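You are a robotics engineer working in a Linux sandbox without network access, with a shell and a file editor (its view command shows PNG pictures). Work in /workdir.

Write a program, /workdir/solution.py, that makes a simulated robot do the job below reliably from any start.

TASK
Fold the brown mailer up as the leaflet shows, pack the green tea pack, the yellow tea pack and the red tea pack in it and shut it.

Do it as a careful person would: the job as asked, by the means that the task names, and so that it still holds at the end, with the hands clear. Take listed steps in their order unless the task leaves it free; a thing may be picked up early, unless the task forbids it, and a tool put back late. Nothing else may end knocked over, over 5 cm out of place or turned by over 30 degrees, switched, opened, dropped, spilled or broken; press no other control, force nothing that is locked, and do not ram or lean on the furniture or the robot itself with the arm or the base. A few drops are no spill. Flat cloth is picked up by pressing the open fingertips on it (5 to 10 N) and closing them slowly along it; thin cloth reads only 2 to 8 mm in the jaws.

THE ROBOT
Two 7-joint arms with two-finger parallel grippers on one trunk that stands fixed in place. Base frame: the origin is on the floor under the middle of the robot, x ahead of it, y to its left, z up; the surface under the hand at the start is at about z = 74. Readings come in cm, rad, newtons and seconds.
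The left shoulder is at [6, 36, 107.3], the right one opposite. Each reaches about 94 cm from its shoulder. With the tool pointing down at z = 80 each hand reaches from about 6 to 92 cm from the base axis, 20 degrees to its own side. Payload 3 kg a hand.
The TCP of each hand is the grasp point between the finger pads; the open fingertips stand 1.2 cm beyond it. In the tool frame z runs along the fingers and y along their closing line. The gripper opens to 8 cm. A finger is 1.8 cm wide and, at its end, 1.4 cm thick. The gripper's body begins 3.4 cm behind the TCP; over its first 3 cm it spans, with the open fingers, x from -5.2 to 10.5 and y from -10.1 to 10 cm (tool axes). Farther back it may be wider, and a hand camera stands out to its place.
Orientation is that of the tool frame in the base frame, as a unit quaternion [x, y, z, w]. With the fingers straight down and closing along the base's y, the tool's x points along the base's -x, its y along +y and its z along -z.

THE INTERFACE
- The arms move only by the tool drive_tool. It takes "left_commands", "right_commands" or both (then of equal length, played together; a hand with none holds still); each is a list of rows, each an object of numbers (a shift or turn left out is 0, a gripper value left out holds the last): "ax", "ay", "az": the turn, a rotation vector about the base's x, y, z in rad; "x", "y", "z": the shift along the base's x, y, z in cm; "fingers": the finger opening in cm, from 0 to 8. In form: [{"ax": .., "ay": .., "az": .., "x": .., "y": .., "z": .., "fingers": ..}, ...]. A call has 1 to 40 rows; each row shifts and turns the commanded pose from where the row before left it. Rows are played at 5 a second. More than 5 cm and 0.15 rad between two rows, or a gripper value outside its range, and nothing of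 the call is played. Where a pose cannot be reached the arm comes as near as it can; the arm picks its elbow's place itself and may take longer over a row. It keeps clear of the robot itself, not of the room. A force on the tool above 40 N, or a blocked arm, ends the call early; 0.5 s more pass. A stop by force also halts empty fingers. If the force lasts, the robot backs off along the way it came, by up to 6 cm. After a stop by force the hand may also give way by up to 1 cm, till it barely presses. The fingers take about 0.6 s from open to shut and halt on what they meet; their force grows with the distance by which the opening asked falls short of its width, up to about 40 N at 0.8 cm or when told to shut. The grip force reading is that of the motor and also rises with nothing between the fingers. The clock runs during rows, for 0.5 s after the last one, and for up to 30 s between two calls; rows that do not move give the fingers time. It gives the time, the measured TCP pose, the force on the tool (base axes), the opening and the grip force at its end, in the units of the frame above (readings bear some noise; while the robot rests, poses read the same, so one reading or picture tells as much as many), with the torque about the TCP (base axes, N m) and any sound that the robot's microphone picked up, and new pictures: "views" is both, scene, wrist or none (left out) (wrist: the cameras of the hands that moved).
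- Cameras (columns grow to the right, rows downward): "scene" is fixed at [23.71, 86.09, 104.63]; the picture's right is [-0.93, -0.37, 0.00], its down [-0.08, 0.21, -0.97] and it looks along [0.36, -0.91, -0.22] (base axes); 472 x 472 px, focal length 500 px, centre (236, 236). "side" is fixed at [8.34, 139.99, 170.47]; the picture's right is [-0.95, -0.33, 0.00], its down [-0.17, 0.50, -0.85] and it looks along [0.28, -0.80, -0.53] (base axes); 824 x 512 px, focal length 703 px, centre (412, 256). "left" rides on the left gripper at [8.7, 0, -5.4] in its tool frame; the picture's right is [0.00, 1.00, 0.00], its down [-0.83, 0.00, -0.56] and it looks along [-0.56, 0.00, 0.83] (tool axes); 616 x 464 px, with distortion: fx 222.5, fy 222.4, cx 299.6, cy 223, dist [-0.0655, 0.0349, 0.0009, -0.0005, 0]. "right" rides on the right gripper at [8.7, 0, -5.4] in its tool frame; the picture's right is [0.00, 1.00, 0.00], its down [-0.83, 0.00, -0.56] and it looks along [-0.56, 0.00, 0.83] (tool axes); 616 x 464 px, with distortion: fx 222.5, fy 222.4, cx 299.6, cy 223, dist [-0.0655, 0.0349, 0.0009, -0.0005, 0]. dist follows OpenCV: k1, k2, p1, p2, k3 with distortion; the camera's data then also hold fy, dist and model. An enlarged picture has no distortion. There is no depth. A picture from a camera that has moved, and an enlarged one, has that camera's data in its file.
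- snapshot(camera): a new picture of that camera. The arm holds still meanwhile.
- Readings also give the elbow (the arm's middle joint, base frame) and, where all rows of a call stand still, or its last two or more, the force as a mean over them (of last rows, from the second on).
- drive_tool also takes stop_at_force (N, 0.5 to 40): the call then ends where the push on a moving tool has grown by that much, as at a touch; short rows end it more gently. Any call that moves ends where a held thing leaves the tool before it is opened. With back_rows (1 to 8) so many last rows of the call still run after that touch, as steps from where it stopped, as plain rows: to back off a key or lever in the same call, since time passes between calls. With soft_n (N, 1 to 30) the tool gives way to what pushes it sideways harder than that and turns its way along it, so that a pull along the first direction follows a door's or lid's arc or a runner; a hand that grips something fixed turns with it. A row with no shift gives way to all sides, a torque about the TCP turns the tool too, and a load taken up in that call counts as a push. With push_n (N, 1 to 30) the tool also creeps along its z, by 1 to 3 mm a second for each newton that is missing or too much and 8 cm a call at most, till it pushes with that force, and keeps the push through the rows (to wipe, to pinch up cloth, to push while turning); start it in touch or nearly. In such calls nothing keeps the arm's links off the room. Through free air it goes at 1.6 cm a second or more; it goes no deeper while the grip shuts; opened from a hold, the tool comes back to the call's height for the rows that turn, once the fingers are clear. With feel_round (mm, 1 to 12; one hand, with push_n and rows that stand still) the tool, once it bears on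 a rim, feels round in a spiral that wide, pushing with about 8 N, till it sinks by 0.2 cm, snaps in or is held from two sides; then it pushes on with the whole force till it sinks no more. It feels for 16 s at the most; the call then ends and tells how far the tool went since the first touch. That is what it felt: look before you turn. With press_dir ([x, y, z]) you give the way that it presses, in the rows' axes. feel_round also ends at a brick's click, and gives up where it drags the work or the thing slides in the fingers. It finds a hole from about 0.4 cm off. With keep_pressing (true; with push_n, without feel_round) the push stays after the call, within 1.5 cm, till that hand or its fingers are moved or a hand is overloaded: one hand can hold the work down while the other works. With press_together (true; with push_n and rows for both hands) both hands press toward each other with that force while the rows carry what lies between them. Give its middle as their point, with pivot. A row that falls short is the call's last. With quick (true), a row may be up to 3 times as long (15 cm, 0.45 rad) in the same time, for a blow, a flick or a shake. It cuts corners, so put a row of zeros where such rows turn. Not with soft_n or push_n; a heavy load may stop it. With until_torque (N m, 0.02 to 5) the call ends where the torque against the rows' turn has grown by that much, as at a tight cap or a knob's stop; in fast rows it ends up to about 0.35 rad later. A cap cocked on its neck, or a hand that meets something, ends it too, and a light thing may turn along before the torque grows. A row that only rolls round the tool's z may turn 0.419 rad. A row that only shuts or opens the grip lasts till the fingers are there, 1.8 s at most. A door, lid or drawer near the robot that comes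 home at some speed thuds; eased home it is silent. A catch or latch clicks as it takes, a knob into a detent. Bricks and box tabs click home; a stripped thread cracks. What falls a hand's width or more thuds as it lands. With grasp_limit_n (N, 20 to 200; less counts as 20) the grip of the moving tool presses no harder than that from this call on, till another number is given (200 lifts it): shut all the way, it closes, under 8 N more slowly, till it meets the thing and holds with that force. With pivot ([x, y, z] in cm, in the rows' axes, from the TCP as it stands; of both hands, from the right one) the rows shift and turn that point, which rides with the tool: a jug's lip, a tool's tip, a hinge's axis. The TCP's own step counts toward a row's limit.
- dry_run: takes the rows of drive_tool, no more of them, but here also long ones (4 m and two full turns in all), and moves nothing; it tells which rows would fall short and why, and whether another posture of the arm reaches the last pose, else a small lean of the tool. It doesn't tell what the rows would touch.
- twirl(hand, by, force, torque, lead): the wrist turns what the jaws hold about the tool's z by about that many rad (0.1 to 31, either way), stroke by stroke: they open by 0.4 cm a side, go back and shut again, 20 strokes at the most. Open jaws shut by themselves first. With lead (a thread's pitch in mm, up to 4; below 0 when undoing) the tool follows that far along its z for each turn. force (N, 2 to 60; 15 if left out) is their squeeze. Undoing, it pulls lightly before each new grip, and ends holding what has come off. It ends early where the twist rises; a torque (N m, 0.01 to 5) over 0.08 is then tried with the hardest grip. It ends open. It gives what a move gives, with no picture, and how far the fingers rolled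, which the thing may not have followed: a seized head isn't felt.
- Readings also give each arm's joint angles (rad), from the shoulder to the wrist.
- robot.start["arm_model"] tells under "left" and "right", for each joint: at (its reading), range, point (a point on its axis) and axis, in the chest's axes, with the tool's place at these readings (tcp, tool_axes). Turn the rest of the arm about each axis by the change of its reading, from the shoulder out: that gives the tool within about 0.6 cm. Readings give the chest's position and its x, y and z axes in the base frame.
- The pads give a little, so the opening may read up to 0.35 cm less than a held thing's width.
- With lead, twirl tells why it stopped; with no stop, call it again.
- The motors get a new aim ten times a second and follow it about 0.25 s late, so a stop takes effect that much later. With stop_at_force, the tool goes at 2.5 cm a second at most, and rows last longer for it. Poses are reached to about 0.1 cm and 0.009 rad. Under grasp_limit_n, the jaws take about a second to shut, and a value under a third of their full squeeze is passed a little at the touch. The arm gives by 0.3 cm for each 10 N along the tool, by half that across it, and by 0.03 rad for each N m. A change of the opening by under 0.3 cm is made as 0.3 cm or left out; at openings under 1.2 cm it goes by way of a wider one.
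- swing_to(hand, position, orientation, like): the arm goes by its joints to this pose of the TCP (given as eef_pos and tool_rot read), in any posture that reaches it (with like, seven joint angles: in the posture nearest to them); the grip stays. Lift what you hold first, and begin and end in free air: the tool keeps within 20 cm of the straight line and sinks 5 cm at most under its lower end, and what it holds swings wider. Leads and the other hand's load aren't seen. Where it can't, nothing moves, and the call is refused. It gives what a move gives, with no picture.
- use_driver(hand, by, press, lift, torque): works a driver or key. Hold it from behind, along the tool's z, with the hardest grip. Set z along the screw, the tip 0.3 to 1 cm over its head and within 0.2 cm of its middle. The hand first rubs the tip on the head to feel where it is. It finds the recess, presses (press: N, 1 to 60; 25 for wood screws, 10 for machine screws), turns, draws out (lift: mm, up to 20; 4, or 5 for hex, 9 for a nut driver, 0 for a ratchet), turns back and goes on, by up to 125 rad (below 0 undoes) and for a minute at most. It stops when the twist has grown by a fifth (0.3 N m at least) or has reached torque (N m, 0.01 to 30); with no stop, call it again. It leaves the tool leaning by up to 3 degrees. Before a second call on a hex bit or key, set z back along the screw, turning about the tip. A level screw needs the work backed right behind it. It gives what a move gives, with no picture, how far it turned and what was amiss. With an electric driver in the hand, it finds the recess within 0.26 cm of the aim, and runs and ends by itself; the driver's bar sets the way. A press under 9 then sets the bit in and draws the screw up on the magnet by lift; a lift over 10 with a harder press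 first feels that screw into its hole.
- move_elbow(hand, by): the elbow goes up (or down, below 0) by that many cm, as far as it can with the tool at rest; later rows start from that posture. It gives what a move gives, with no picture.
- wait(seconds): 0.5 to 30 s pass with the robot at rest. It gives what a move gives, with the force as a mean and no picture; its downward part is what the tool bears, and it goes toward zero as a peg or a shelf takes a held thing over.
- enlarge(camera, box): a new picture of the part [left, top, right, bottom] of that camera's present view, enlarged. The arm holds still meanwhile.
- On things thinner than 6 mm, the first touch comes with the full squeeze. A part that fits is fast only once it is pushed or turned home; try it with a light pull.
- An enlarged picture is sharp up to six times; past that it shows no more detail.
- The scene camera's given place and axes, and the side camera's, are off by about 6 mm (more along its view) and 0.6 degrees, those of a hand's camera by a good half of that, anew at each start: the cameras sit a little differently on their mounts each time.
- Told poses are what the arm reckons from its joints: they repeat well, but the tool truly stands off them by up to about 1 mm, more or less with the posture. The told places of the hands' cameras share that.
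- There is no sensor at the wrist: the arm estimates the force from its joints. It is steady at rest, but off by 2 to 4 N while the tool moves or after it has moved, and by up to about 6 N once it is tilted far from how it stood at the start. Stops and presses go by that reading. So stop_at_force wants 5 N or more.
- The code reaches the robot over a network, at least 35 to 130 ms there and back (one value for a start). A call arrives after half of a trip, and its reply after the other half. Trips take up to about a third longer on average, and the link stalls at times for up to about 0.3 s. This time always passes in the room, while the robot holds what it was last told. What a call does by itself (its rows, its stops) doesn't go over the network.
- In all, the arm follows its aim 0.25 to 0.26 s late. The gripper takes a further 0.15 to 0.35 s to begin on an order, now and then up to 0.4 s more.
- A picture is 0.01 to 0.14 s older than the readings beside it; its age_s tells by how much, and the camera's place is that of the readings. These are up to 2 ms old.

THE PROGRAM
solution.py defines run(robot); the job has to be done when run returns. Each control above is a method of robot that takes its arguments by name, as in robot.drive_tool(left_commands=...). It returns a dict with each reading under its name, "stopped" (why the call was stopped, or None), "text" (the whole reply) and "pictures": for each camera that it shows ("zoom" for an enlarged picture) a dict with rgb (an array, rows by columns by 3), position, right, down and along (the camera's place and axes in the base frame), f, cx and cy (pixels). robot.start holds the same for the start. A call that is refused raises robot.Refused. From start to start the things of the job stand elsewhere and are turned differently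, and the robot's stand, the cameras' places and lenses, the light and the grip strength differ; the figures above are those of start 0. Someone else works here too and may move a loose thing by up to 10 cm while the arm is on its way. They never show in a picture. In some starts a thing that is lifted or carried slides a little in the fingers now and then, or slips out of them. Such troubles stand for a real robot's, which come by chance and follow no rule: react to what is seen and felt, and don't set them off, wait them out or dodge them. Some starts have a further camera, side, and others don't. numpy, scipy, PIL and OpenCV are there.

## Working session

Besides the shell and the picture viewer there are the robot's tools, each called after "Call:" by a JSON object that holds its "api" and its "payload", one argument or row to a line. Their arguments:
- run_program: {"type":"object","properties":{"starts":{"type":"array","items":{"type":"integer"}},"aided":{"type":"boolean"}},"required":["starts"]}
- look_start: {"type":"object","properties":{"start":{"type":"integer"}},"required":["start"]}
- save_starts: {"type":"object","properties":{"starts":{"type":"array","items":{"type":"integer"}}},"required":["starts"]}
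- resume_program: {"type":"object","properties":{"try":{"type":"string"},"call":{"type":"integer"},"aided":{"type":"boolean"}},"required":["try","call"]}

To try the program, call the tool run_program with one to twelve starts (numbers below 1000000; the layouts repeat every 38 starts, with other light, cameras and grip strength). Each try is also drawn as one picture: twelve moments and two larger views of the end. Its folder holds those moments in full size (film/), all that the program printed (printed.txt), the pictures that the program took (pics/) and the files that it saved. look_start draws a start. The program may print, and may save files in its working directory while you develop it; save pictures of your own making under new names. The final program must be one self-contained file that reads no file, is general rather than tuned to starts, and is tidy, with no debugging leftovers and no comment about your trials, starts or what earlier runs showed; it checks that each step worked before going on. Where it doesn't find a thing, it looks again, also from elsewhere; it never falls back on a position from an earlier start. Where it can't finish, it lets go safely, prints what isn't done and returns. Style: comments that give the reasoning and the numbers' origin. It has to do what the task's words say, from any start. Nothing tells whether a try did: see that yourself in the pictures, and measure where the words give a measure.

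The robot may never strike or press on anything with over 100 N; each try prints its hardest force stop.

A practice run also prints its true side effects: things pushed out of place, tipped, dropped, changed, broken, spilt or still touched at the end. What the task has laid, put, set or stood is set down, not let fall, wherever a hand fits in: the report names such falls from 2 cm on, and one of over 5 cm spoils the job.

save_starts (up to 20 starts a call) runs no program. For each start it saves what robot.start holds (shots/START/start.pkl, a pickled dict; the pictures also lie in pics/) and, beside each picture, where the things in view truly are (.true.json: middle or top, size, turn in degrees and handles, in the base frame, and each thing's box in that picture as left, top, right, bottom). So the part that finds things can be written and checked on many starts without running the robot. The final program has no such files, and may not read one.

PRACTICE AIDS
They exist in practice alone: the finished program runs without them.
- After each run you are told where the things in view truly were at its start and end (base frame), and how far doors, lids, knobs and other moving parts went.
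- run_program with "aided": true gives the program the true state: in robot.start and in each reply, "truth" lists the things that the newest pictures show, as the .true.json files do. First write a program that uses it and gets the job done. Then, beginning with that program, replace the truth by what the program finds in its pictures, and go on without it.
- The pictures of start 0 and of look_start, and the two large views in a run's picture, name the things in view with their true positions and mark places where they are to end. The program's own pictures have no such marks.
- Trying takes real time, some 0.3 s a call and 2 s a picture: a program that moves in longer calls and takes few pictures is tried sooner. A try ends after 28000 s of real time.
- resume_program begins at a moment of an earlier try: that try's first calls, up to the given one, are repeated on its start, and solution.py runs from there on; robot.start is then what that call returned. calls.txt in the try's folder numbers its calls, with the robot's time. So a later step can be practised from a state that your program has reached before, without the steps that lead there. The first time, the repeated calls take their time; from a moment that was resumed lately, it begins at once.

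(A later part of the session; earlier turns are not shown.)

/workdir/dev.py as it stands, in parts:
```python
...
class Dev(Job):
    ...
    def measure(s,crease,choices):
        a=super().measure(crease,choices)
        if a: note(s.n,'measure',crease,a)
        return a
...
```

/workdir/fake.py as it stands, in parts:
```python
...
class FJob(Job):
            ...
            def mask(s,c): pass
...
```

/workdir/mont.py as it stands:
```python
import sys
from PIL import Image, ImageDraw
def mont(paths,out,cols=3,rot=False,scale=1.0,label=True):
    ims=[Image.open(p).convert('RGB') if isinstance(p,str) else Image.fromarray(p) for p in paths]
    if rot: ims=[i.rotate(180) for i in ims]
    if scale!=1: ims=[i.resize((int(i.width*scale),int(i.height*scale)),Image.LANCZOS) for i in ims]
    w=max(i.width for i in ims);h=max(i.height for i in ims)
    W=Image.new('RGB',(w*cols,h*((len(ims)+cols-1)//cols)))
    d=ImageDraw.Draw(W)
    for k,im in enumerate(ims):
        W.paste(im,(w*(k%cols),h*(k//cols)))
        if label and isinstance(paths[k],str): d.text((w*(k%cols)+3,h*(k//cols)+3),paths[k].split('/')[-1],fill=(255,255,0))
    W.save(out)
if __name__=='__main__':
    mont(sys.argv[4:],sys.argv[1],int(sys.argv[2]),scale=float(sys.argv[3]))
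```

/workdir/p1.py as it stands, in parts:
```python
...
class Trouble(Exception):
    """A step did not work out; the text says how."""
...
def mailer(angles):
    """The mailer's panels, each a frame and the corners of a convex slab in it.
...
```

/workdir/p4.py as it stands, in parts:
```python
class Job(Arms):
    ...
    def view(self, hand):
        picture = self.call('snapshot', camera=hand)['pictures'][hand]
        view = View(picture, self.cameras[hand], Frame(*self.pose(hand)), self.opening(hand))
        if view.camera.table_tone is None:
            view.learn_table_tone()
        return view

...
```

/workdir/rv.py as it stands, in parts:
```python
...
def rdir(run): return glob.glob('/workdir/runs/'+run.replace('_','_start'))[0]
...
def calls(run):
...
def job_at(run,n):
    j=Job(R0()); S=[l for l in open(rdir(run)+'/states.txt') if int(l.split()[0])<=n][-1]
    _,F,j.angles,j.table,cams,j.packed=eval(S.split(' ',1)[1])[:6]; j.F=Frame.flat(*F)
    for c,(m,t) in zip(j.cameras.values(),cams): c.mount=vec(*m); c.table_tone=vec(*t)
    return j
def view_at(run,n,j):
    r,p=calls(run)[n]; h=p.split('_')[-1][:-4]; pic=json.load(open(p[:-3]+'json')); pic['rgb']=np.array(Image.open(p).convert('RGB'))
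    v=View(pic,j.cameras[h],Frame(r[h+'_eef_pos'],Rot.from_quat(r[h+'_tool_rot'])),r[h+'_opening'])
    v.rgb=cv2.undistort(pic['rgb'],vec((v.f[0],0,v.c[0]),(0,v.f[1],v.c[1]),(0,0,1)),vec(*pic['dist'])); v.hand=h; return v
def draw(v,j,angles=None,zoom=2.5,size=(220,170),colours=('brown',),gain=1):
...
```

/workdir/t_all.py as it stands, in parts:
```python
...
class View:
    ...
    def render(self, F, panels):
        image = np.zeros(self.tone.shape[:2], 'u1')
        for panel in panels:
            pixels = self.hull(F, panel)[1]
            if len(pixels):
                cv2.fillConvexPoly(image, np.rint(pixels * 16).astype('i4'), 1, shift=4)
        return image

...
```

```bash
cd /workdir && cat p6.py; cat rv.py; cat dev.py
```

```text
# ---------------------------------------------------------------- walls

def wall_grip(F, angle, up=2.0, opening=None):
    """The left hand's jaws on the left end of the front wall, their pads this far up from its crease."""
    return wall_frame(F, -1, angle).at((-8.85, -WALL_Y - up, HALF), turn(EX, 90) * tool(-EX), (0, 0, 0.3), opening)


def raise_walls(job):
    """Stand the front and the back wall up, and leave both in the left hand's keeping.

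    Neither can be overbent far enough to stand alone. The right hand raises each by its ear; the
    left one pinches the front wall so deep that the end of its body lies on the back wall's ear.
    """
    F, front, back = job.F, (1, -1), (1, 1)
    # Both wrists will lean toward the robot. With the elbows up they would pass through the
    # straight position, where two joints have to spin against each other.
    job.settle('left', ELBOW_OUT)
    job.settle('right', ELBOW_IN)
    rest = job.angles.get(('wall', -1), 0)
    job.approach({'right': ear_grip(F, front, 22, rest, back=3.5, opening=5)})
    take_ear(job, 'right', F, front, 22, rest)
    job.angles['wall', -1] = 65
    job.go({'right': [ear_grip(F, front, 22, a) for a in steps(rest, 66, 5)]})
    job.hover({'left': wall_grip(F, 65, 9, 2)})
    job.go({'left': wall_grip(F, 65, 9)})
    job.go({'left': wall_grip(F, 65)}, step=1)
    job.pinch('left', 'front wall')
    leave_ear(job, 'right', F, front, 22, 66)
    job.lift(['right'], 14)
    job.go({'left': [wall_grip(F, a) for a in steps(65, 83, 4)]})
    job.angles['wall', -1] = 83

    # The wrist cannot follow the back wall all the way in one grip. Held at 58 degrees it rests at 30.
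    rest = job.angles.get(('wall', 1), 0)
    ready = ear_grip(F, back, 38 if rest < 25 else 68, rest, back=3.5, opening=5)
    job.hover({'right': ready})
    job.go({'right': ready})
    job.angles['wall', 1] = 90
    if rest < 25:
        take_ear(job, 'right', F, back, 38, rest)
        job.go({'right': [ear_grip(F, back, 38, a) for a in steps(rest, 58, 5)]})
        job.wait(4)
        rest = 30
        job.go({'right': [ear_grip(F, back, 38, a) for a in steps(58, rest, 5)]})
        job.grip('right', 2.5)
    take_ear(job, 'right', F, back, 68, rest)
    job.go({'right': [ear_grip(F, back, 68, a) for a in steps(rest, 92, 4)]})

    job.go({'left': wall_grip(F, 94)}, swing=0.05, rest=2)
    job.angles['wall', -1] = 92
    leave_ear(job, 'right', F, back, 68, 92)


def roll_side(job, side):
    """Take a side's strip up by its end and roll it over the ears, till the jaws are astride it."""
    hand, F = hand_at(side), job.F
    flap = Flap(F, (side * SIDE_X, -0.5), side, SIDE_LENGTH, opening=6)
    job.hover({hand: flap.ready()})
    job.views = [job.view(hand)]
    for _ in range(5):
        job.go({hand: [raised(flap.ready(), 8), flap.ready()]})
        flap.raise_edge(job, hand, 5.5, 3.6)
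        # The strip bends at all three creases at once; the wrist leans out to keep its body off the end.
        job.go({hand: [flap.under(a, np.interp(a, (20, 45), (11.5, 10.7)), np.interp(a, (20, 40, 70, 90), (-2, 22, 22, 12)))
                       for a in steps(20, 88, 4)]}, step=1)
        view = job.view(hand)
        where_it_lay = F([(side * X, Y, 0) for X in range(17, 22) for Y in range(-5, 6)])
        if np.nanmean(view.sample(view.mask('brown'), view.project(where_it_lay), np.nan)) < 0.4:
            break
    else:
        raise Trouble(f'the strip on the {hand} does not come up')
    # The outer wall now lies against the ears, and the inner one turns about their top edge.
    job.go({hand: [flap.under(a, 4.4, np.interp(a, (90, 150), (12, 0)), (-0.5, 5.95))
                   for a in steps(90, 180, 8)]}, step=1)
    job.go({hand: [F.at((side * X, -0.5, z), tool(-EY)) for X, z in ((9.23, 4.5), (9.49, 3.2), (9.49, 2.6))]}, step=0.5)


def lock_side(job, side):
    """Squeeze the rolled side together and press it down, till its two tabs click into the floor's slots."""
    hand = hand_at(side)

    def press(z, outward=0, opening=None):
        """The gripper's body meets the top strip at 1.65 and presses 26 N harder for each cm more,
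        which bends the arm backward."""
        point = (side * (9.45 + outward), -0.5 - 0.17 * max(0, 1.65 - z), z)
        job.go({hand: job.F.at(point, tool(-EY), TIP, opening)}, step=0.12, rest=2, feel=True)

    job.clicks = 0
    press(2.1)
    for outward, depth in ((0.75, 0.6), (0.65, 0.35), (0.95, 0.35), (0.5, 0.15)):
        # The three plies are 1 cm thick; this squeeze drags the tabs over the floor to their slots.
        job.grip(hand, 0.7)
        press(0.9)
        # The outer finger's friction takes most of that push, so the inner one now holds the wall alone.
        job.grip(hand, 1.6)
        press(2.1)
        press(2.1, outward)
        press(depth, outward)
        if job.angles['wall', -1] > 90:     # the top strip may have landed on it
            job.go({'left': wall_grip(job.F, 89)}, swing=0.008, feel=True)
            job.angles['wall', -1] = 90
        press(2.1)
        job.resync(hand)
        if job.clicks > 1:
            break
    if not job.clicks:
        raise Trouble(f'the tabs on the {hand} have not clicked home')
    job.grip(hand, 6)
    job.angles.update({(name, side): 90 for name in ('outer', 'top', 'inner')})


def change_hands(job):
    """The right side keeps both walls up; the right hand takes the box so that the left is free."""
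    def hold(back=0, opening=None):
        return job.F.at((7.2, -WALL_Y, 3.9), tool(EX, 10), (0, 0, back), opening)

    job.hover({'right': hold(5, 3)})
    job.go({'right': hold(5)})
    job.go({'right': hold()}, step=1)
    job.pinch('right', 'front wall')
    if job.holds_card('left'):
        job.grip('left', 3)
    job.angles['wall', -1] = 90


def turn_ear_in(job):
    """Sweep the left front ear round with one finger of the open jaws, again to spring back from 156 degrees."""
    def behind(angle, off=0):
        along, outward = vec(-cosd(angle), sind(angle), 0), vec(-sind(angle), -cosd(angle), 0)
        off += HALF + abs(outward) @ (FINGER / 2, 0.9, 0)       # the fingertip is 1.8 cm wide
        finger = vec(-EAR_X, -WALL_Y, 2.5) + 3.8 * along + off * outward
        return job.F.at(finger - (3 + FINGER / 2) * EX, tool(-EY), TIP, 6)

    job.hover({'left': behind(0, 1.5)})
    job.go({'left': [raised(behind(0, 1.5), 6), behind(0, 1.5)]}, step=2)
    job.go({'left': [behind(a) for a in steps(0, 156, 8)]})
    job.wait(4)
    job.go({'left': [behind(a) for a in steps(156, 70, 10)]})
    job.angles['ear', -1, -1] = 90


def fold_next(job):
    """The next step toward the open box; False once it stands."""
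    if ('inner', 1) in job.angles:
        job.look()
    else:
        walls = [wall for wall in (('wall', -1), ('wall', 1)) if wall in job.angles]
        job.look(walls)
        if all(job.angles[wall] < 10 for wall in walls) and lay_out(job):
            return True
        raise_walls(job)
        roll_side(job, 1)
        lock_side(job, 1)
    change_hands(job)
    if ('ear', -1, -1) not in job.angles:
        turn_ear_in(job)
    roll_side(job, -1)
    lock_side(job, -1)
    job.grip('right', 3)
    return False


def pack_next(job):
    """Put the next pack in; False if all are in."""
    job.face()
    job.locate(job.views, ['lid'])
    job.packed = [c for c in PACKS if is_packed(job, c)]
    waiting = [c for c in PACKS if c not in job.packed]
    if waiting:
        job.search(partial(job.find_pack, waiting[0]), [job.view(h) for h in HANDS])
        put_in(job, waiting[0])
    return bool(waiting)


# ---------------------------------------------------------------- lid

def lid_frame(F, lid):
    """The upright lid tipped forward by this angle."""
    return F.about(LID_HINGE, EX, lid)


def tuck_frame(F, lid, tuck):
    return lid_frame(F, lid).about(LID_HINGE + LID_LENGTH * EZ, EX, tuck)


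def on_lid(lid, r):
    """The point of the lid's outer face r short of the ridge between lid and tuck."""
    return lid_frame(ORIGIN, lid)(LID_HINGE + (0, HALF, LID_LENGTH - r))


def on_tuck(lid, tuck, r, off=HALF):
    """The point of the tuck's outer face r beyond that ridge."""
    return tuck_frame(ORIGIN, lid, tuck)(LID_HINGE + (0, off, LID_LENGTH + r))


def tuck_grip(F, side, lid=0, tuck=0, back=0, opening=None):
    """Jaws on the tuck's end, toward this side of the box and the camera toward the other."""
    return tuck_frame(F, lid, tuck).at(LID_HINGE + (4 * side, 0, LID_LENGTH + 3.9), tool(-side * EX), (0, 0, back), opening)


def take_tuck(job, side):
    hand = hand_at(-side)
    job.approach({hand: tuck_grip(job.F, side, back=4, opening=6)})
    job.go({hand: tuck_grip(job.F, side)}, step=1.5)
    job.pinch(hand, 'tuck')
    return hand


def fold_wing(job, side):
    """Sweep a wing round with a level hand and squeeze it against the lid: from 158 degrees it
    springs back to 92 and so passes between the wall and the packs. The other hand holds the lid meanwhile."""
    hand, F, gap = hand_at(side), job.F, 3.4

    def pad(x, y, opening=None):
        """The tip of the front finger's pad x outward and y back from the wing's crease."""
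        return F.at(LID_HINGE + (side * (WING_X + x), y + gap / 2, 6.3), tool(-side * EX, 85, side * EX), TIP, opening)

    def behind(angle, r):
        """The front finger's back against the wing at this angle."""
        return pad(r * cosd(angle) + HALF * sind(angle), FINGER - r * sind(angle) + HALF * cosd(angle))

    holder = take_tuck(job, side)
    job.go({holder: tuck_grip(F, side, back=-0.1)})     # a little weight on the box, or it slides
    job.fly({hand: pad(14, 3, gap)})
    job.go({hand: pad(3.9, 2.3)})
    job.go({hand: [behind(a, np.interp(a, (0, 40), (3.9, 4.3))) for a in steps(0, 90, 7)]}, step=1)
    job.go({hand: [pad(-1.4, -2.8), pad(-2.9, -2.15)]}, step=0.6)
    job.grip(hand, 1.6)
    job.wait(4)
    job.grip(hand, gap)
    job.go({hand: [pad(-1.4, -2.8), pad(1.5, -2.95)]}, step=0.6)
    job.go({hand: pad(14, -1)})
    job.fly({hand: home(hand)})
    job.grip(holder, 6)
    job.angles['wing', side] = 92


def start_tuck(job):
    """Bend the tuck as far as a pinching wrist can: from 50 degrees it springs back to 25."""
    hand = take_tuck(job, -1)
    pressed = Frame(job.F.p - 0.35 * EZ, job.F.R)       # about 12 N down keep the light box from sliding
    job.go({hand: [tuck_grip(pressed, -1, 0, a) for a in steps(0, 50, 5)]})
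    job.wait(3)
    job.go({hand: [tuck_grip(pressed, -1, 0, a) for a in steps(50, 28, 5)]})
    job.grip(hand, 5)
    job.go({hand: tuck_grip(job.F, -1, 0, 28, back=5)})
    job.angles['tuck'] = 25


def crease_tuck(job):
    """Press the tuck on to 98 degrees under the gripper's body; it rests at 55.

    A push from straight above runs down the upright lid and so cannot shift the box.
    """
    def roof(lid, tuck, lean, up=0):
        """The body on the tuck, the shut fingers half a centimetre in front of its end."""
        card = [on_tuck(lid, tuck, r, off) for r in np.linspace(0, TUCK_LENGTH, 27) for off in (HALF, -HALF)]
        leaning = turn(EX, lean)
        _, y, z = leaning.inv().apply(card + [on_lid(lid, 0)]).T
        tips = z.max() - PALM + up
        # The fingers' backs thicken toward the body.
        front = (y - np.interp(z - tips, (0, 1.5, 4.25), (FINGER, 1.43, 2.48))).min() - 0.5 - 0.4 * up
        return job.F.at(leaning.apply((0, front, tips)), leaning * tool(-EX), TIP, 0)

    job.approach({'left': roof(2, 25, 0, 2.5)})
    job.go({'left': roof(2, 25, 0, 0.3)}, step=0.6)
    job.go({'left': [roof(*x) for x in path((2, 25, 0), (4, 60, 0), (4, 98, 12))]}, step=0.8)
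    job.wait(3)
    job.go({'left': [roof(*x) for x in path((4, 98, 12), (3, 50, 0), size=8)]})
    job.angles['tuck'] = 55


def shut_lid(job):
    """Take the ridge between open jaws and carry the tuck inside the front wall.

    The tuck's end clears that wall only from 102 degrees on, and its spring against the wall is what
    keeps the lid shut, so it is bent to 110 and no more. The front fingertip bends it while the lid
    is still steep and the push goes downward; then the rear one takes over the lid.
    """
    F, gap, rear = job.F, 6.5, 6.6

    def jaws(point, lean, y, opening=None):
        """The point between the fingertips y behind their middle, on this point of the mailer."""
        leaning = turn(EX, lean)
        return F.at(point - y * leaning.apply(EY), leaning * tool(EX), TIP, opening)

    def astride(lid, front):
        """The tuck's angle and the hand's lean with both fingertips touching."""
        tuck = brentq(lambda t: np.linalg.norm(on_lid(lid, rear) - on_tuck(lid, t, front)) - gap, 60, 150)
        _, y, z = on_lid(lid, rear) - on_tuck(lid, tuck, front)
        return tuck, np.degrees(np.arctan2(z, y))

    lid, tuck = job.angles['lid'], job.angles['tuck']
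    bent, lean = astride(30, 3.7)
    job.approach({'right': jaws(on_tuck(lid, tuck, 3.7, 2.5), lean, -gap / 2, gap)})
    job.go({'right': jaws(on_tuck(lid, tuck, 3.7), lean, -gap / 2)}, step=0.5)
    job.go({'right': [jaws(on_tuck(*x, 3.7), lean, -gap / 2)
                     for x in path((lid, tuck), (max(lid, 10), 85), (30, bent))]}, step=0.8)
    # Letting the front fingertip creep up the tuck keeps the rear one loaded, and the box pressed down.
    job.go({'right': [jaws(on_lid(a, rear), astride(a, front)[1], gap / 2)
                     for a, front in path((30, 3.7), (45, 3.2), (60, 2.8), (73, 2.4), size=2)]}, step=0.8)
    lean = astride(73, 2.4)[1]
    job.go({'right': jaws(on_lid(74, rear), lean, 4, 8)}, step=0.25, rest=3)
    job.go({'right': [jaws(on_lid(a, rear), lean * (90 - a) / 16, 4) for a in steps(74, 93, 2)]})
    job.wait(5)
    job.lift(['right'], 14)
    job.angles.update(lid=90, tuck=90)


def press_lid(job):
    """Push a lid home that stands ajar with its tuck inside."""
    way = [job.F.at(on_lid(a, 2.5), tool(-EY), TIP, 0) for a in steps(job.angles['lid'] - 10, 92, 2)]
    job.approach({'right': way[0]})
    job.go({'right': way})
    job.wait(5)
    job.angles['lid'] = 90


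def close_next(job):
    """The next step toward the shut mailer; False once it is shut."""
    job.face()
    # Only its tuck keeps a lid beyond 60 degrees. There it adds too little to the outline for a fit
    # of the edges, so the areas have to tell.
    if job.angles.get('tuck', 0) >= 42 and job.measure('lid', range(0, 96, 3)) > 60:
        job.angles['tuck'] = 90
        job.locate(job.views)
        if job.measure('lid', range(60, 96, 2)) > 82:
            return False
        press_lid(job)
        return True
    job.locate(job.views, ['lid'])
    flat = [side for side in (1, -1) if job.measure(('wing', side), range(0, 125, 4)) < 80]
    tuck = job.measure('tuck', range(0, 95, 3))
    if flat:
        fold_wing(job, flat[0])
    elif tuck < 15:
        start_tuck(job)
    elif tuck < 42:
        crease_tuck(job)
    else:
        shut_lid(job)
    return True


# ---------------------------------------------------------------- the job

def put_back(job):
    """Take a pack that is still in the jaws back the way it came, and set it down."""
    if job.load and job.opening(job.load[0]) > 2:
        hand, trail = job.load
        job.go({hand: trail[max(nearest(trail, job.aim[hand][0]), 1):0:-1]})
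        lower(job, hand, trail[0])
        release(job, hand)
    job.load = None


def withdraw(job):
    """Draw the hands back along their fingers. One that pinches the mailer goes last and opens wide,
    since the friction of a wall that springs against a finger would lift it."""
    for hand in sorted(HANDS, key=job.holds_card):
        if job.holds_card(hand):
            job.grip(hand, 8)
        p, R = job.aim[hand]
        if p[2] < TABLE + job.ceiling():
            job.go({hand: (p - 6 * R.apply(EZ), None)}, step=1.5)


def let_go(job):
    """Free both hands without dropping or dragging anything, and take them home."""
    for step in (put_back, withdraw, Job.park):
        for _ in range(2):
            with suppress(Trouble):
                step(job)
                break


def persist(job, step):
    """Repeat a step till it says that nothing is left; after trouble it starts from a new look."""
    troubles = 0
    for _ in range(30):
        try:
            if not step(job):
                return
        except Trouble as trouble:
            troubles += 1
            if troubles > 6:
                raise
            print(f'Trying again, as {trouble}.')
            let_go(job)
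    raise Trouble('it does not come out as it should')


STAGES = (('finding the blank', Job.survey), ('folding the box', fold_next),
          ('packing the tea', pack_next), ('shutting the lid', close_next))


def run(robot):
    job = Job(robot)
    for i, (_, step) in enumerate(STAGES):
        try:
            persist(job, step)
        except Trouble as trouble:
            let_go(job)
            print(f'Stopped, as {trouble}. Not done:', ', '.join(name for name, _ in STAGES[i:]))
            return
    print('The mailer is folded, packed and shut.')
"""offline views of a run: from rv import *; j=job_at('069_26',n); v=view_at('069_26',n,j)"""
import re,glob,json,pickle,sys
from PIL import Image
exec(''.join(open('/workdir/p%d.py'%i).read() for i in range(1,7)))
from mont import mont
np.set_printoptions(precision=2,suppress=True,legacy='1.25')
def rdir(run): return glob.glob('/workdir/runs/'+run.replace('_','_start'))[0]
_L={}
def calls(run):
    if run not in _L:
        out={}; last=None; pics=sorted((p for p in glob.glob(rdir(run)+'/pics/*.png') if '/000_' not in p),key=lambda p:int(p.split('/')[-1].split('_')[0])); k=0
        B=open(rdir(run)+'/log.txt').read().split('#### ')[1:]; ns=sum(b.split()[1]=='snapshot' for b in B); pics=pics[-ns:]
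        for b in B:
            n=int(b.split()[0])
            if 'eef_pos' in b: last={m[1]:eval(m[2]) for m in re.finditer(r'^((?:left|right)_[\w ]+): (.*)$',b,re.M)}
            out[n]=[last,None]
            if b.split()[1]=='snapshot': out[n][1]=pics[k]; k+=1
        _L[run]=out
    return _L[run]
class R0:
    Refused=KeyError
    def __init__(s): s.start=pickle.load(open('/workdir/shots/0/start.pkl','rb'))
def job_at(run,n):
    j=Job(R0()); S=[l for l in open(rdir(run)+'/states.txt') if int(l.split()[0])<=n][-1]
    _,F,j.angles,j.table,cams,j.packed=eval(S.split(' ',1)[1])[:6]; j.F=Frame.flat(*F)
    for c,(m,t) in zip(j.cameras.values(),cams): c.mount=vec(*m); c.table_tone=vec(*t)
    return j
def view_at(run,n,j):
    r,p=calls(run)[n]; h=p.split('_')[-1][:-4]; pic=json.load(open(p[:-3]+'json')); pic['rgb']=np.array(Image.open(p).convert('RGB'))
    v=View(pic,j.cameras[h],Frame(r[h+'_eef_pos'],Rot.from_quat(r[h+'_tool_rot'])),r[h+'_opening'])
    v.rgb=cv2.undistort(pic['rgb'],vec((v.f[0],0,v.c[0]),(0,v.f[1],v.c[1]),(0,0,1)),vec(*pic['dist'])); v.hand=h; return v
def draw(v,j,angles=None,zoom=2.5,size=(220,170),colours=('brown',),gain=1):
    c=v.project(j.F((0,3,6))); x0,y0=int(np.clip(c[0]-size[0]/2,0,616-size[0])),int(np.clip(c[1]-size[1]/2,0,464-size[1]))
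    crop=lambda a:cv2.resize(a[y0:y0+size[1],x0:x0+size[0]],None,fx=zoom,fy=zoom,interpolation=cv2.INTER_LINEAR)
    im=np.clip(crop(v.rgb).astype('f4')*gain,0,255).astype('u1')
    for k in colours: cv2.drawContours(im,cv2.findContours((crop(v.mask(k))>.5).astype('u1'),cv2.RETR_LIST,1)[0],-1,(255,255,255))
    for panel in mailer(angles or j.angles):
        px=v.hull(j.F,panel)[1]
        if len(px): cv2.polylines(im,[np.rint((px-(x0,y0)+.5)*zoom).astype('i4')],True,(0,255,255))
    return im
import pickle
np.set_printoptions(precision=2,suppress=True,legacy='1.25')
def note(*a):
    with open('notes.txt','a') as f: print(*a,file=f)
def short(name): return ''.join(w[0] for w in name.split()[2:]).upper()
Q=[]; E=[]; fit0=fit; edges0=View.edges
def fit(*a,**k): r=fit0(*a,**k); Q.append(r[2]); return r
def edges1(*a): r=edges0(*a); E.append(r); del E[:-4]; return r
View.edges=edges1
class Dev(Job):
    def __init__(s,robot):
        s.n=0; s.T={}; s.stage=0
        if STATE: robot.start.update({k:v for k,v in MODEL.items() if k not in robot.start})
        super().__init__(robot); s.upd(robot.start)
        if STATE:
            s.n=N0; s.stage,F,s.angles,s.table,cams,s.packed=STATE; s.F=Frame.flat(*F)
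            for c,(m,t) in zip(s.cameras.values(),cams): c.mount=vec(*m); c.table_tone=vec(*t)
    def dump(s):
        if s.F and s.table:
            with open('states.txt','a') as f: print(s.n,(s.stage,(*map(float,s.F.p[:2]),float(s.F.yaw)),{k:float(v) for k,v in s.angles.items()},tuple(map(float,s.table)),[(c.mount.tolist(),c.table_tone.tolist()) for c in s.cameras.values()],s.packed),file=f)
    def upd(s,r):
        tr=r.get('truth')
        if isinstance(tr,dict): tr=tr.get('things',tr)
        for t in tr or []:
            o=s.T.get(t['name']); s.T[t['name']]=dict(t,n=s.n)
            if o and ('pack' in t['name'] or t['name']=='brown mailer') and np.linalg.norm(np.subtract(o['centre'],t['centre']))>1: note(s.n,'moved',t['name'],o['centre'],t['centre'],t['yaw'],t.get('tilt'))
    def call(s,name,**k):
        s.n+=1; r=super().call(name,**k); s.upd(r); s.dump()
        with open('log.txt','a') as f: f.write('#### %d %s\n%s\n'%(s.n,name,r['text']))
        for l in r['text'].split('\n'):
            if l.startswith(('heard','stopped')) or 'out of reach' in l: note(s.n,'~',l[:150])
        return r
    def resync(s,h):
        d=s.pose(h)[0]-s.aim[h][0]
        if np.linalg.norm(d)>.2: note(s.n,'drift',h[0],d)
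        super().resync(h)
    def hinges(s): return ' '.join('%s=%.0f'%(short(n),t['now']) for n,t in sorted(s.T.items()) if 'now' in t and t['n']>=s.n-1 and abs(t['now'])>1.5)
    def ang(s,tag,hands=HANDS):
        for h in hands: s.call('snapshot',camera=h)
        note(s.n,tag,s.hinges(),s.off(),*[vec(*s.reading[h+'_wrist_force']).round() for h in HANDS])
    def off(s):
        m=s.T.get('brown mailer'); return 'off %s %.1f'%(s.F.local(vec(*m['centre']))[:2],wrap(m['yaw']-s.F.yaw)) if m else ''
    def locate(s,views,loose=(),cameras=(),**k):
        Q.clear()
        try: super().locate(views,loose,cameras,**k)
        finally:
            if s.F: note(s.n,'locate q%.2f'%(Q[-1] if cameras else max(Q)),s.F.p[:2],'%.1f'%s.F.yaw,s.off(),*['%s=%.0f'%(k,s.angles.get(k,0)) for k in loose],s.hinges(),*[c.mount*[1,1,1,57,57,57] for c in cameras])
    def measure(s,crease,choices):
        a=super().measure(crease,choices)
        if a: note(s.n,'measure',crease,a)
        return a
    def confirm(s,hands):
        E.clear()
        try: super().confirm(hands)
        finally: note(s.n,'confirm %.2f'%(sum(len(e[0]) for e in E)/max(1,sum(e[-1] for e in E))))
    def find_pack(s,c,views):
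        Q.clear(); F,sz=super().find_pack(c,views); t=s.T.get(c+' tea pack')
        note(s.n,'pack',c,F.p[:2],'q%.2f'%max(Q),s.packs[c][1]['z'],*(('off',F.local(vec(*t['centre']))[:2],'%.0f'%(wrap(2*(t['yaw']-F.yaw))/2)) if t else ())); return F,sz
def traced(f):
    def g(job,*a,**k):
        note(job.n,'>>',f.__name__,*a); r=f(job,*a,**k)
        if f.__name__=='lock_side':
            job.call('snapshot',camera=hand_at(a[0])); note(job.n,'top%.0f'%job.T.get('brown mailer %s wall top'%hand_at(a[0]),{}).get('now',-1),'bw%.0f'%job.T.get('brown mailer back wall',{}).get('now',-1))
        return r
    return g
for name in 'set_aside put_in fold_ear slide_blank raise_walls roll_side lock_side change_hands turn_ear_in fold_wing start_tuck crease_tuck shut_lid let_go'.split(): globals()[name]=traced(globals()[name])
UPTO=9
def run(robot):
    job=Dev(robot)
    for i,(what,step) in enumerate(STAGES[:UPTO]):
        if i<job.stage: continue
        job.stage=i; job.dump(); note(job.n,'== stage',i,job.table)
        try: persist(job,step)
        except Trouble as e: let_go(job); print('STOP',job.n,what,e); return
    print('done',job.n)
def tab(job,side,tag):
    h=hand_at(side); job.call('snapshot',camera=h); T=job.T; g=lambda k:T.get('brown mailer %s %s'%(h,k),{}).get('now',np.nan)
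    o,t,i=g('outer wall'),g('wall top'),g('inner wall'); p,R=job.pose(h); F=job.F
    print('%s o%.1f t%.1f i%.1f tab %.2f %.2f e%.0f/%.0f w%.0f/%.0f'%(tag,o,t,i,9.83+5.8*cosd(o)+.68*cosd(o+t)+5.79*cosd(o+t+i),.15+5.8*sind(o)+.68*sind(o+t)+5.79*sind(o+t+i),g('front ear'),g('back ear'),*[T.get('brown mailer %s wall'%k,{}).get('now',np.nan) for k in('front','back')]),
          F.local(p+R.apply(TIP)),F.R.inv().apply(job.reading[h+'_wrist_force']).round(),job.clicks or '')
```

```bash
cd /workdir && cat > t.py <<'E'
from rv import *
ims=[]
for s in (50,52,54,57,63,64):
    run='122_%d'%s
    notes=open(rdir(run)+'/notes.txt').read().split('\n')
    C=calls(run)
    for l in notes:
        if '>> roll_side' in l:
            n=int(l.split()[0]); side=int(l.split()[-1])
            k=next(k for k in sorted(C) if k>n and C[k][1])
            j=job_at(run,k); v=view_at(run,k,j); j.views=[v]
            a0=dict(j.angles)
            out=[]
            for cr,ch in ((('ear',side,-1),range(0,125,5)),(('ear',side,1),range(0,125,5)),(('wall',1),range(0,100,5)),(('wall',-1),range(0,100,5))):
                def wrong(angle):
                    panels = mailer({**j.angles, cr: angle})
                    return (abs(v.render(j.F, panels) - v.mask('brown')) * v.free).sum()
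                w=[wrong(a) for a in ch]
                out.append('%s %d (d0=%d d45=%d)'%(cr, j.measure(cr,ch), w[0]-min(w), w[9]-min(w))); j.angles=dict(a0)
            print(run,side,k,*out)
            if s in(50,52): ims.append(draw(v,j,size=(500,380),zoom=1.2))
Image.fromarray(np.vstack([np.hstack(ims[:2]),np.hstack(ims[2:4])])).save('m1.png')
E
python t.py
```

```text
122_50 1 203 ('ear', 1, -1) 90 (d0=2 d45=0) ('ear', 1, 1) 90 (d0=606 d45=0) ('wall', 1) 90 (d0=10941 d45=7842) ('wall', -1) 95 (d0=8335 d45=5619)
122_50 -1 249 ('ear', -1, -1) 90 (d0=0 d45=21) ('ear', -1, 1) 90 (d0=620 d45=1) ('wall', 1) 85 (d0=11060 d45=9820) ('wall', -1) 90 (d0=7620 d45=4964)
122_52 1 172 ('ear', 1, -1) 90 (d0=0 d45=0) ('ear', 1, 1) 90 (d0=594 d45=1) ('wall', 1) 85 (d0=12555 d45=9525) ('wall', -1) 95 (d0=8638 d45=5824)
122_52 -1 232 ('ear', -1, -1) 90 (d0=0 d45=41) ('ear', -1, 1) 90 (d0=646 d45=13) ('wall', 1) 85 (d0=10496 d45=9542) ('wall', -1) 90 (d0=7553 d45=4946)
122_54 1 175 ('ear', 1, -1) 90 (d0=2 d45=0) ('ear', 1, 1) 90 (d0=578 d45=0) ('wall', 1) 85 (d0=12517 d45=9468) ('wall', -1) 95 (d0=8637 d45=5769)
122_54 -1 221 ('ear', -1, -1) 90 (d0=0 d45=1) ('ear', -1, 1) 90 (d0=635 d45=0) ('wall', 1) 90 (d0=11286 d45=11845) ('wall', -1) 90 (d0=7774 d45=5075)
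122_57 1 173 ('ear', 1, -1) 90 (d0=0 d45=0) ('ear', 1, 1) 90 (d0=616 d45=5) ('wall', 1) 90 (d0=12720 d45=10023) ('wall', -1) 90 (d0=8681 d45=5752)
122_57 -1 219 ('ear', -1, -1) 90 (d0=0 d45=0) ('ear', -1, 1) 90 (d0=649 d45=14) ('wall', 1) 90 (d0=10470 d45=9988) ('wall', -1) 90 (d0=7615 d45=4969)
122_63 1 159 ('ear', 1, -1) 90 (d0=0 d45=0) ('ear', 1, 1) 90 (d0=587 d45=3) ('wall', 1) 85 (d0=13149 d45=9320) ('wall', -1) 95 (d0=8529 d45=5660)
122_63 -1 205 ('ear', -1, -1) 90 (d0=0 d45=11) ('ear', -1, 1) 90 (d0=615 d45=0) ('wall', 1) 90 (d0=11044 d45=10780) ('wall', -1) 90 (d0=7934 d45=5201)
122_64 1 193 ('ear', 1, -1) 90 (d0=1 d45=0) ('ear', 1, 1) 90 (d0=550 d45=7) ('wall', 1) 85 (d0=12757 d45=10144) ('wall', -1) 90 (d0=8591 d45=5747)
122_64 -1 239 ('ear', -1, -1) 90 (d0=6 d45=0) ('ear', -1, 1) 90 (d0=600 d45=0) ('wall', 1) 85 (d0=10995 d45=9590) ('wall', -1) 90 (d0=7775 d45=5176)
```

View /workdir/m1.png

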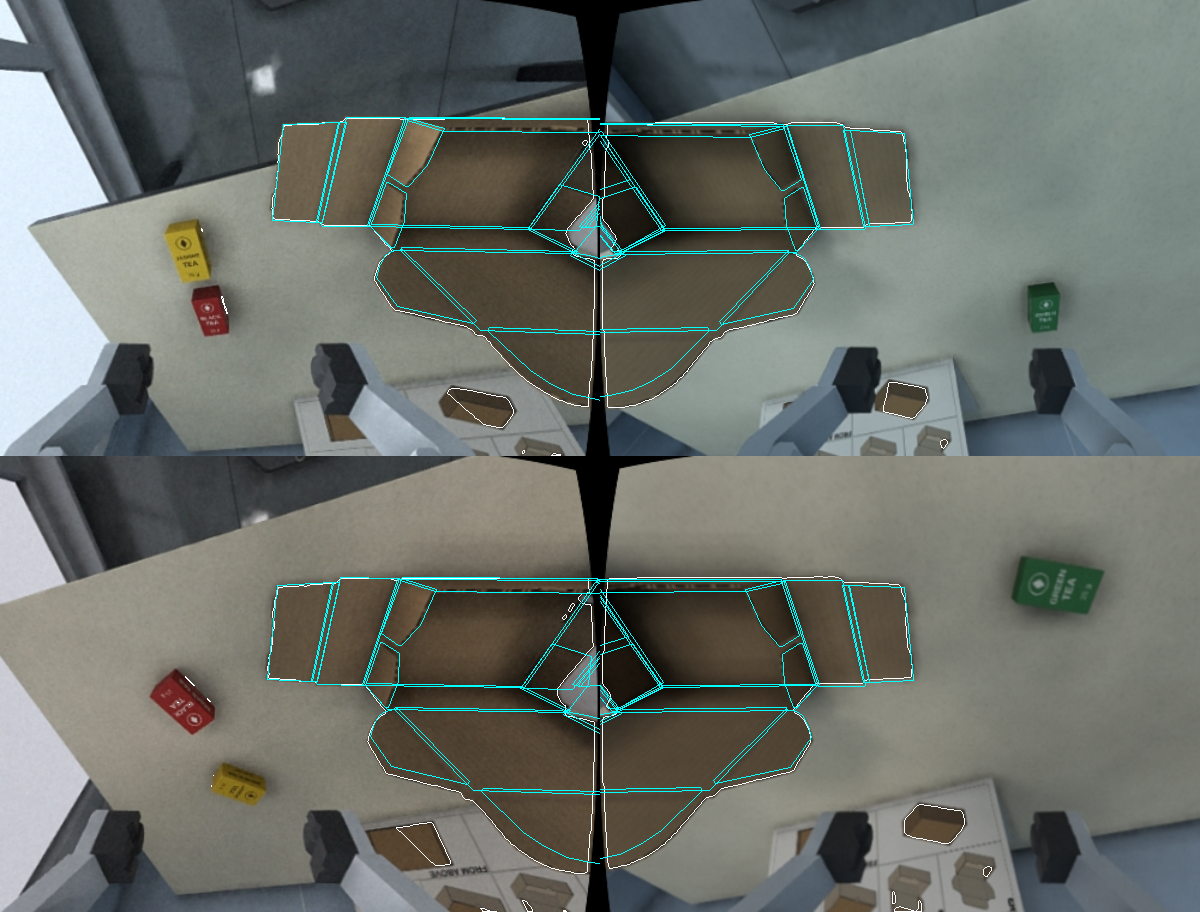

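```bash
cd /workdir && python - <<'E'
s=open('p6.py').read()
s=s.replace("""    job.views = [job.view(hand)]
    for _ in range(5):
""","""    job.views = [job.view(hand)]
    if job.measure(('wall', 1), range(0, 95, 10)) < 75:
        raise Trouble('the back wall does not stand')
    for _ in range(5):
""")
open('p6.py','w').write(s)
E
cat loc.py; python loc.py 122_52 172 215; python loc.py 122_54 175 205
```

```text
"""loc.py RUN_START A B: hand poses and forces in the box frame (last state)"""
import sys,re,glob,numpy as np
from scipy.spatial.transform import Rotation as Rot
run='runs/'+sys.argv[1].replace('_','_start'); a,b=int(sys.argv[2]),int(sys.argv[3])
S=[l for l in open(run+'/states.txt') if int(l.split()[0])<=max(a,int(open(run+'/states.txt').readline().split()[0]))]; x,y,yaw=eval(S[-1].split(' ',1)[1])[1]; R=Rot.from_euler('z',-yaw,degrees=True)
for blk in open(run+'/log.txt').read().split('#### ')[1:]:
    n=int(blk.split()[0])
    if a<=n<=b and 'eef_pos' in blk:
        g=lambda k:np.array(eval(re.search(r'^'+k+r': (.*)$',blk,re.M)[1])); o=[]
        for h in('left','right'):
            T=Rot.from_quat(g(h+'_tool_rot')); o.append('%s tip %5.2f %5.2f %5.2f F %3.0f %3.0f %3.0f o%.2f'%(h[0].upper(),*R.apply(g(h+'_eef_pos')+T.apply([0,0,1.2])-[x,y,74]),*R.apply(g(h+'_wrist_force')),g(h+'_opening')))
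        print(n,*o,*[l[:40] for l in blk.split('\n') if l.startswith(('heard','stopped')) or 'out of reach' in l])
173 L tip -8.74 -5.73  1.43 F   0  -2   5 o0.28 R tip 26.93 -0.52  1.06 F  -1   0  -0 o5.98
174 L tip -8.75 -5.73  1.43 F   0  -2   4 o0.28 R tip 26.92 -0.52  0.14 F  -1   1   2 o5.98
175 L tip -8.75 -5.74  1.44 F   0  -1   5 o0.28 R tip 26.79 -0.51  0.13 F  -2  -0   3 o5.98
176 L tip -8.84 -5.76  1.43 F  -2  -1   4 o0.28 R tip 26.21 -0.51  0.15 F   6  -1   4 o5.80
177 L tip -8.94 -5.73  1.42 F  -5  -2   5 o0.28 R tip 25.93 -0.49  1.44 F   3  -1   1 o5.87
178 L tip -8.81 -5.72  1.40 F  -1  -2   2 o0.28 R tip 26.90 -0.53  0.19 F  -2   0  -0 o5.98
179 L tip -8.94 -5.71  1.42 F  -4  -0   4 o0.28 R tip 26.05 -0.42  0.23 F   5   0   2 o5.81
180 L tip -8.96 -5.71  1.40 F  -4  -1   4 o0.28 R tip 25.02 -0.42  3.74 F   3  -0   3 o5.86
181 L tip -8.83 -5.71  1.40 F  -3  -1   6 o0.28 R tip 14.59 -0.45  9.80 F  -1  -1   1 o5.95
183 L tip -8.81 -5.72  1.39 F  -3  -2   7 o0.28 R tip  9.26 -0.42  6.07 F  -1  -0   4 o5.98
184 L tip -8.80 -5.72  1.39 F  -3  -2   7 o0.28 R tip  9.40 -0.45  2.62 F  -2  -2   3 o6.00
185 L tip -8.77 -5.72  1.39 F  -2  -2   7 o0.28 R tip  9.37 -0.44  2.12 F  -2  -0   2 o5.99
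186 L tip -8.58 -5.72  1.42 F   3   2   3 o0.28 R tip  9.30 -0.51  2.16 F  -2  -3   3 o1.72
187 L tip -8.60 -5.76  1.30 F   3   3  -1 o0.28 R tip  9.28 -0.53  2.07 F   1  -6  32 o1.63
188 L tip -8.74 -5.73  1.45 F   0  -0   5 o0.28 R tip  9.33 -0.60  2.24 F  -4  -2  -1 o1.67
189 L tip -8.67 -5.76  1.46 F   4   1   4 o0.28 R tip  9.33 -0.50  1.96 F  -5  -0  -2 o1.70
190 L tip -8.46 -5.79  1.46 F   7   1   2 o0.28 R tip  9.86 -0.63  2.02 F -11  -2  -0 o1.81
191 L tip -8.49 -5.81  1.28 F   6   0  -1 o0.28 R tip  9.78 -0.57  1.59 F  -6  -5  28 o1.75
192 L tip -8.49 -5.91  1.28 F   8   4   1 o0.28 R tip  9.77 -0.57  1.59 F  -6  -5  28 o1.76
193 L tip -8.67 -5.96  1.29 F   2   1   2 o0.28 R tip  9.37 -0.47  1.95 F  -2  -1  -2 o1.67
194 L tip -8.80 -5.97  1.30 F  -1  -2   4 o0.28 R tip  9.48 -0.47  1.96 F   1   1   0 o1.02
195 L tip -8.81 -5.97  1.30 F  -1  -1   3 o0.28 R tip  9.51 -0.47  1.62 F   4  -2  21 o1.01
196 L tip -8.70 -5.98  1.29 F   2  -1   5 o0.28 R tip  9.50 -0.48  1.62 F  -4   0  -1 o1.63
197 L tip -8.69 -5.97  1.29 F   2  -1   5 o0.28 R tip  9.34 -0.52  1.93 F  -2   1   0 o1.64
198 L tip -8.50 -5.93  1.28 F   6  -0   5 o0.28 R tip  9.82 -0.57  1.98 F  -9  -2  -1 o1.72
199 L tip -8.49 -5.93  1.28 F   6   1   2 o0.28 R tip  9.75 -0.50  1.61 F  -7  -5  35 o1.67
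200 L tip -8.70 -5.95  1.29 F   1  -0   3 o0.28 R tip  9.36 -0.46  1.93 F  -2  -1  -1 o1.64
201 L tip -8.82 -5.94  1.29 F  -3  -1   4 o0.28 R tip  9.51 -0.43  1.92 F   0  -1  -1 o0.98
202 L tip -8.87 -5.94  1.29 F  -4  -2   3 o0.28 R tip  9.48 -0.44  1.54 F   3  -1  20 o0.94
203 L tip -8.82 -5.93  1.29 F  -2   0   4 o0.28 R tip  9.51 -0.44  1.54 F  -1   1   0 o1.64 heard: click, click
204 L tip -8.81 -5.93  1.29 F  -2   0   4 o0.28 R tip  9.33 -0.56  1.91 F  -2  -1   1 o1.64
205 L tip -8.60 -5.93  1.28 F   3   1   2 o0.28 R tip 10.13 -0.56  1.97 F  -5  -1  -3 o1.72
206 L tip -8.59 -5.92  1.27 F   3   3   1 o0.28 R tip 10.10 -0.54  1.38 F  -5  -4  31 o1.66
207 L tip -8.75 -5.93  1.28 F  -1  -1   2 o0.28 R tip  9.36 -0.43  1.88 F   0  -0  -1 o1.64
208 L tip -8.75 -5.93  1.28 F  -0  -1   2 o0.28 R tip  9.36 -0.43  1.88 F   0  -0  -1 o6.02
210 L tip -8.74 -5.93  1.28 F  -0  -0   2 o0.28 R tip  9.37 -0.40 25.13 F  -2  -0  -2 o6.02
211 L tip -8.72 -5.94  1.28 F   0  -1   2 o0.28 R tip 22.28  3.37 29.00 F  -2  -1  -1 o6.02
212 L tip -8.74 -5.94  1.28 F   0  -2   3 o0.28 R tip 31.04  5.65 31.63 F  -2  -2   1 o8.00
213 L tip -8.74 -5.94  1.28 F  -0  -1   2 o0.28 R tip 31.13  5.56 31.80 F  -3  -2   0 o8.00
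214 L tip -8.74 -5.94  1.28 F  -0  -2   2 o0.28 R tip 30.80  5.78 31.86 F  -3  -0   0 o3.00
215 L tip -8.73 -5.94  1.28 F   1  -1   3 o0.28 R tip  7.86 -5.91 25.36 F  -2  -0   0 o3.00
176 L tip -8.87 -5.74  1.45 F   0  -1   6 o0.29 R tip 26.97 -0.50  1.06 F   2   1   1 o5.98
177 L tip -8.87 -5.74  1.45 F   0  -0   6 o0.29 R tip 26.92 -0.52  0.14 F   2  -2   7 o5.98
178 L tip -8.87 -5.74  1.45 F   1  -1   6 o0.29 R tip 26.90 -0.53  0.16 F   4  -3   5 o5.93
179 L tip -8.87 -5.74  1.45 F   0  -1   6 o0.29 R tip 26.26 -0.49  0.19 F   7  -1   4 o5.85
180 L tip -8.98 -5.72  1.42 F  -3   1   6 o0.29 R tip 26.03 -0.39  1.46 F   7   0   2 o5.90
181 L tip -8.91 -5.71  1.44 F  -1   0   7 o0.29 R tip 26.98 -0.49  0.16 F   2  -0   1 o5.98
182 L tip -9.00 -5.69  1.46 F  -3   1   6 o0.29 R tip 26.08 -0.46  0.20 F   6  -1   0 o5.85
183 L tip -9.05 -5.70  1.43 F  -5   1   6 o0.29 R tip 25.15 -0.45  3.70 F   8   1   2 o5.85
184 L tip -8.95 -5.70  1.44 F  -1   1   6 o0.29 R tip 14.67 -0.50  9.84 F   3   0   2 o5.95
186 L tip -8.93 -5.69  1.43 F  -1   1   4 o0.29 R tip  9.38 -0.51  6.15 F   4  -2   5 o5.93
187 L tip -8.93 -5.71  1.43 F  -1   1   5 o0.29 R tip  9.53 -0.49  2.63 F   1   1   3 o5.98
188 L tip -8.92 -5.70  1.43 F  -1   1   5 o0.29 R tip  9.48 -0.51  2.13 F   1  -0   3 o5.98
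189 L tip -8.65 -5.69  1.43 F   4   3   4 o0.29 R tip  9.39 -0.59  2.22 F  -1  -5   7 o1.46
190 L tip -8.75 -5.69  1.33 F   3   4   1 o0.29 R tip  9.55 -0.54  1.71 F   6  -5  23 o1.04
191 L tip -8.87 -5.69  1.46 F   1   2   6 o0.29 R tip  9.58 -0.60  1.76 F   2  -0   2 o1.64
192 L tip -8.88 -5.70  1.45 F  -1   1   6 o0.29 R tip  9.49 -0.50  2.07 F   2  -0   0 o1.64 heard: click, click
193 L tip -8.72 -5.74  1.47 F   3   1   6 o0.29 R tip 10.07 -0.53  2.06 F  -5   0   1 o1.72
194 L tip -8.73 -5.75  1.33 F   4   2   2 o0.29 R tip 10.03 -0.53  1.47 F   0  -3  27 o1.66
195 L tip -8.72 -5.89  1.32 F   6   5   2 o0.29 R tip 10.01 -0.54  1.47 F  -0  -3  27 o1.66
196 L tip -8.90 -5.92  1.32 F   1   2   5 o0.29 R tip  9.57 -0.40  1.97 F   2   1   1 o1.64
197 L tip -8.90 -5.92  1.32 F   1   2   4 o0.29 R tip  9.58 -0.40  1.98 F   2   1   1 o6.03
199 L tip -8.91 -5.94  1.32 F  -1   1   4 o0.29 R tip  9.55 -0.33 25.31 F   2   1   1 o6.03
200 L tip -8.93 -5.94  1.32 F   0   2   4 o0.29 R tip 22.52  3.96 29.09 F   1   0   2 o6.03
201 L tip -8.92 -5.94  1.32 F   0   2   3 o0.29 R tip 31.29  6.80 31.78 F   2   0   0 o8.01
202 L tip -8.92 -5.94  1.32 F  -0   2   4 o0.29 R tip 31.19  6.60 31.84 F   2   2   1 o8.01
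203 L tip -8.92 -5.94  1.32 F  -0   2   4 o0.29 R tip 30.82  6.76 31.78 F   2  -1   0 o3.04
204 L tip -8.92 -5.92  1.32 F   0   2   4 o0.29 R tip  7.84 -5.94 25.33 F   3   1   0 o3.04
205 L tip -8.92 -5.92  1.32 F   0   2   4 o0.29 R tip  7.92 -5.93  7.61 F   2   1   2 o3.04
```

```bash
cd /workdir && python - <<'E'
import glob,re
for d in sorted(glob.glob('runs/11[4-7]_*')+glob.glob('runs/122_*')):
    try: L=open(d+'/notes.txt').read().split('\n')
    except: continue
    out=[]
    for i,l in enumerate(L):
        if '>> lock_side' in l:
            n=int(l.split()[0]); e=next((x for x in L[i+1:] if re.match(r'\d+ top',x)),None)
            if e:
                cl=[int(x.split()[0])-n for x in L[i+1:L.index(e,i)] if 'click' in x]
                out.append('%d calls clicks@%s %s'%(int(e.split()[0])-n,cl,' '.join(e.split()[1:])))
    print(d[5:],*out,sep=' | ')
E
```

```text
114_start13 | 11 calls clicks@[3] top89 bw88 | 10 calls clicks@[3] top89 bw88
114_start15 | 11 calls clicks@[3] top89 bw87 | 10 calls clicks@[5] top89 bw88
114_start17 | 11 calls clicks@[3] top89 bw87 | 10 calls clicks@[3] top88 bw87
114_start20 | 11 calls clicks@[3] top89 bw87 | 10 calls clicks@[3] top88 bw88
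115_start18 | 11 calls clicks@[8] top89 bw88 | 10 calls clicks@[3] top89 bw87
115_start21 | 11 calls clicks@[8] top90 bw88 | 10 calls clicks@[3] top89 bw87
115_start22 | 11 calls clicks@[3] top89 bw87 | 10 calls clicks@[6] top90 bw88
115_start23 | 11 calls clicks@[5] top89 bw87 | 10 calls clicks@[5] top88 bw87
115_start24 | 11 calls clicks@[5] top89 bw89 | 10 calls clicks@[3] top89 bw89
115_start27 | 11 calls clicks@[3] top89 bw88 | 10 calls clicks@[3] top89 bw88
115_start28 | 11 calls clicks@[3] top89 bw86 | 10 calls clicks@[3] top88 bw87
115_start29 | 11 calls clicks@[5] top88 bw88 | 10 calls clicks@[3] top90 bw88
116_start30 | 11 calls clicks@[5] top88 bw88 | 10 calls clicks@[3] top89 bw88
116_start31 | 11 calls clicks@[8] top89 bw88 | 10 calls clicks@[3] top89 bw87
116_start32 | 11 calls clicks@[3] top89 bw87 | 10 calls clicks@[3] top88 bw88
116_start33 | 11 calls clicks@[8] top89 bw88 | 10 calls clicks@[3] top89 bw87
116_start34 | 11 calls clicks@[8] top89 bw88 | 10 calls clicks@[3] top89 bw87
116_start35 | 11 calls clicks@[8] top90 bw88 | 10 calls clicks@[3] top89 bw87
116_start36 | 11 calls clicks@[3] top88 bw88 | 10 calls clicks@[3] top88 bw88
116_start37 | 11 calls clicks@[8] top90 bw88 | 10 calls clicks@[3] top89 bw87
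117_start39 | 11 calls clicks@[3] top89 bw88 | 10 calls clicks@[5] top88 bw88
117_start41 | 11 calls clicks@[8] top89 bw88 | 10 calls clicks@[3] top89 bw87
117_start42 | 11 calls clicks@[8] top90 bw88 | 10 calls clicks@[3] top89 bw87
117_start43 | 11 calls clicks@[5] top89 bw88 | 10 calls clicks@[3] top89 bw88
117_start44 | 11 calls clicks@[3] top90 bw87 | 10 calls clicks@[3] top89 bw88
117_start45 | 11 calls clicks@[3] top89 bw88 | 10 calls clicks@[3] top88 bw88
117_start46 | 11 calls clicks@[3] top90 bw87 | 10 calls clicks@[3] top89 bw88
117_start47 | 11 calls clicks@[8] top88 bw88 | 10 calls clicks@[3] top89 bw87
117_start48 | 11 calls clicks@[8] top88 bw88 | 10 calls clicks@[3] top88 bw87
117_start49 | 11 calls clicks@[8] top90 bw88 | 10 calls clicks@[3] top88 bw87
122_start50 | 11 calls clicks@[8] top88 bw88 | 10 calls clicks@[3] top88 bw87
122_start52 | 25 calls clicks@[19] top90 bw86 | 17 calls clicks@[10] top89 bw87
122_start54 | 11 calls clicks@[5] top89 bw88 | 10 calls clicks@[3] top88 bw88
122_start57 | 11 calls clicks@[8] top90 bw88 | 10 calls clicks@[3] top88 bw87
122_start63 | 11 calls clicks@[5] top88 bw86 | 10 calls clicks@[3] top89 bw87
122_start64 | 11 calls clicks@[8] top88 bw87 | 10 calls clicks@[3] top89 bw87
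```

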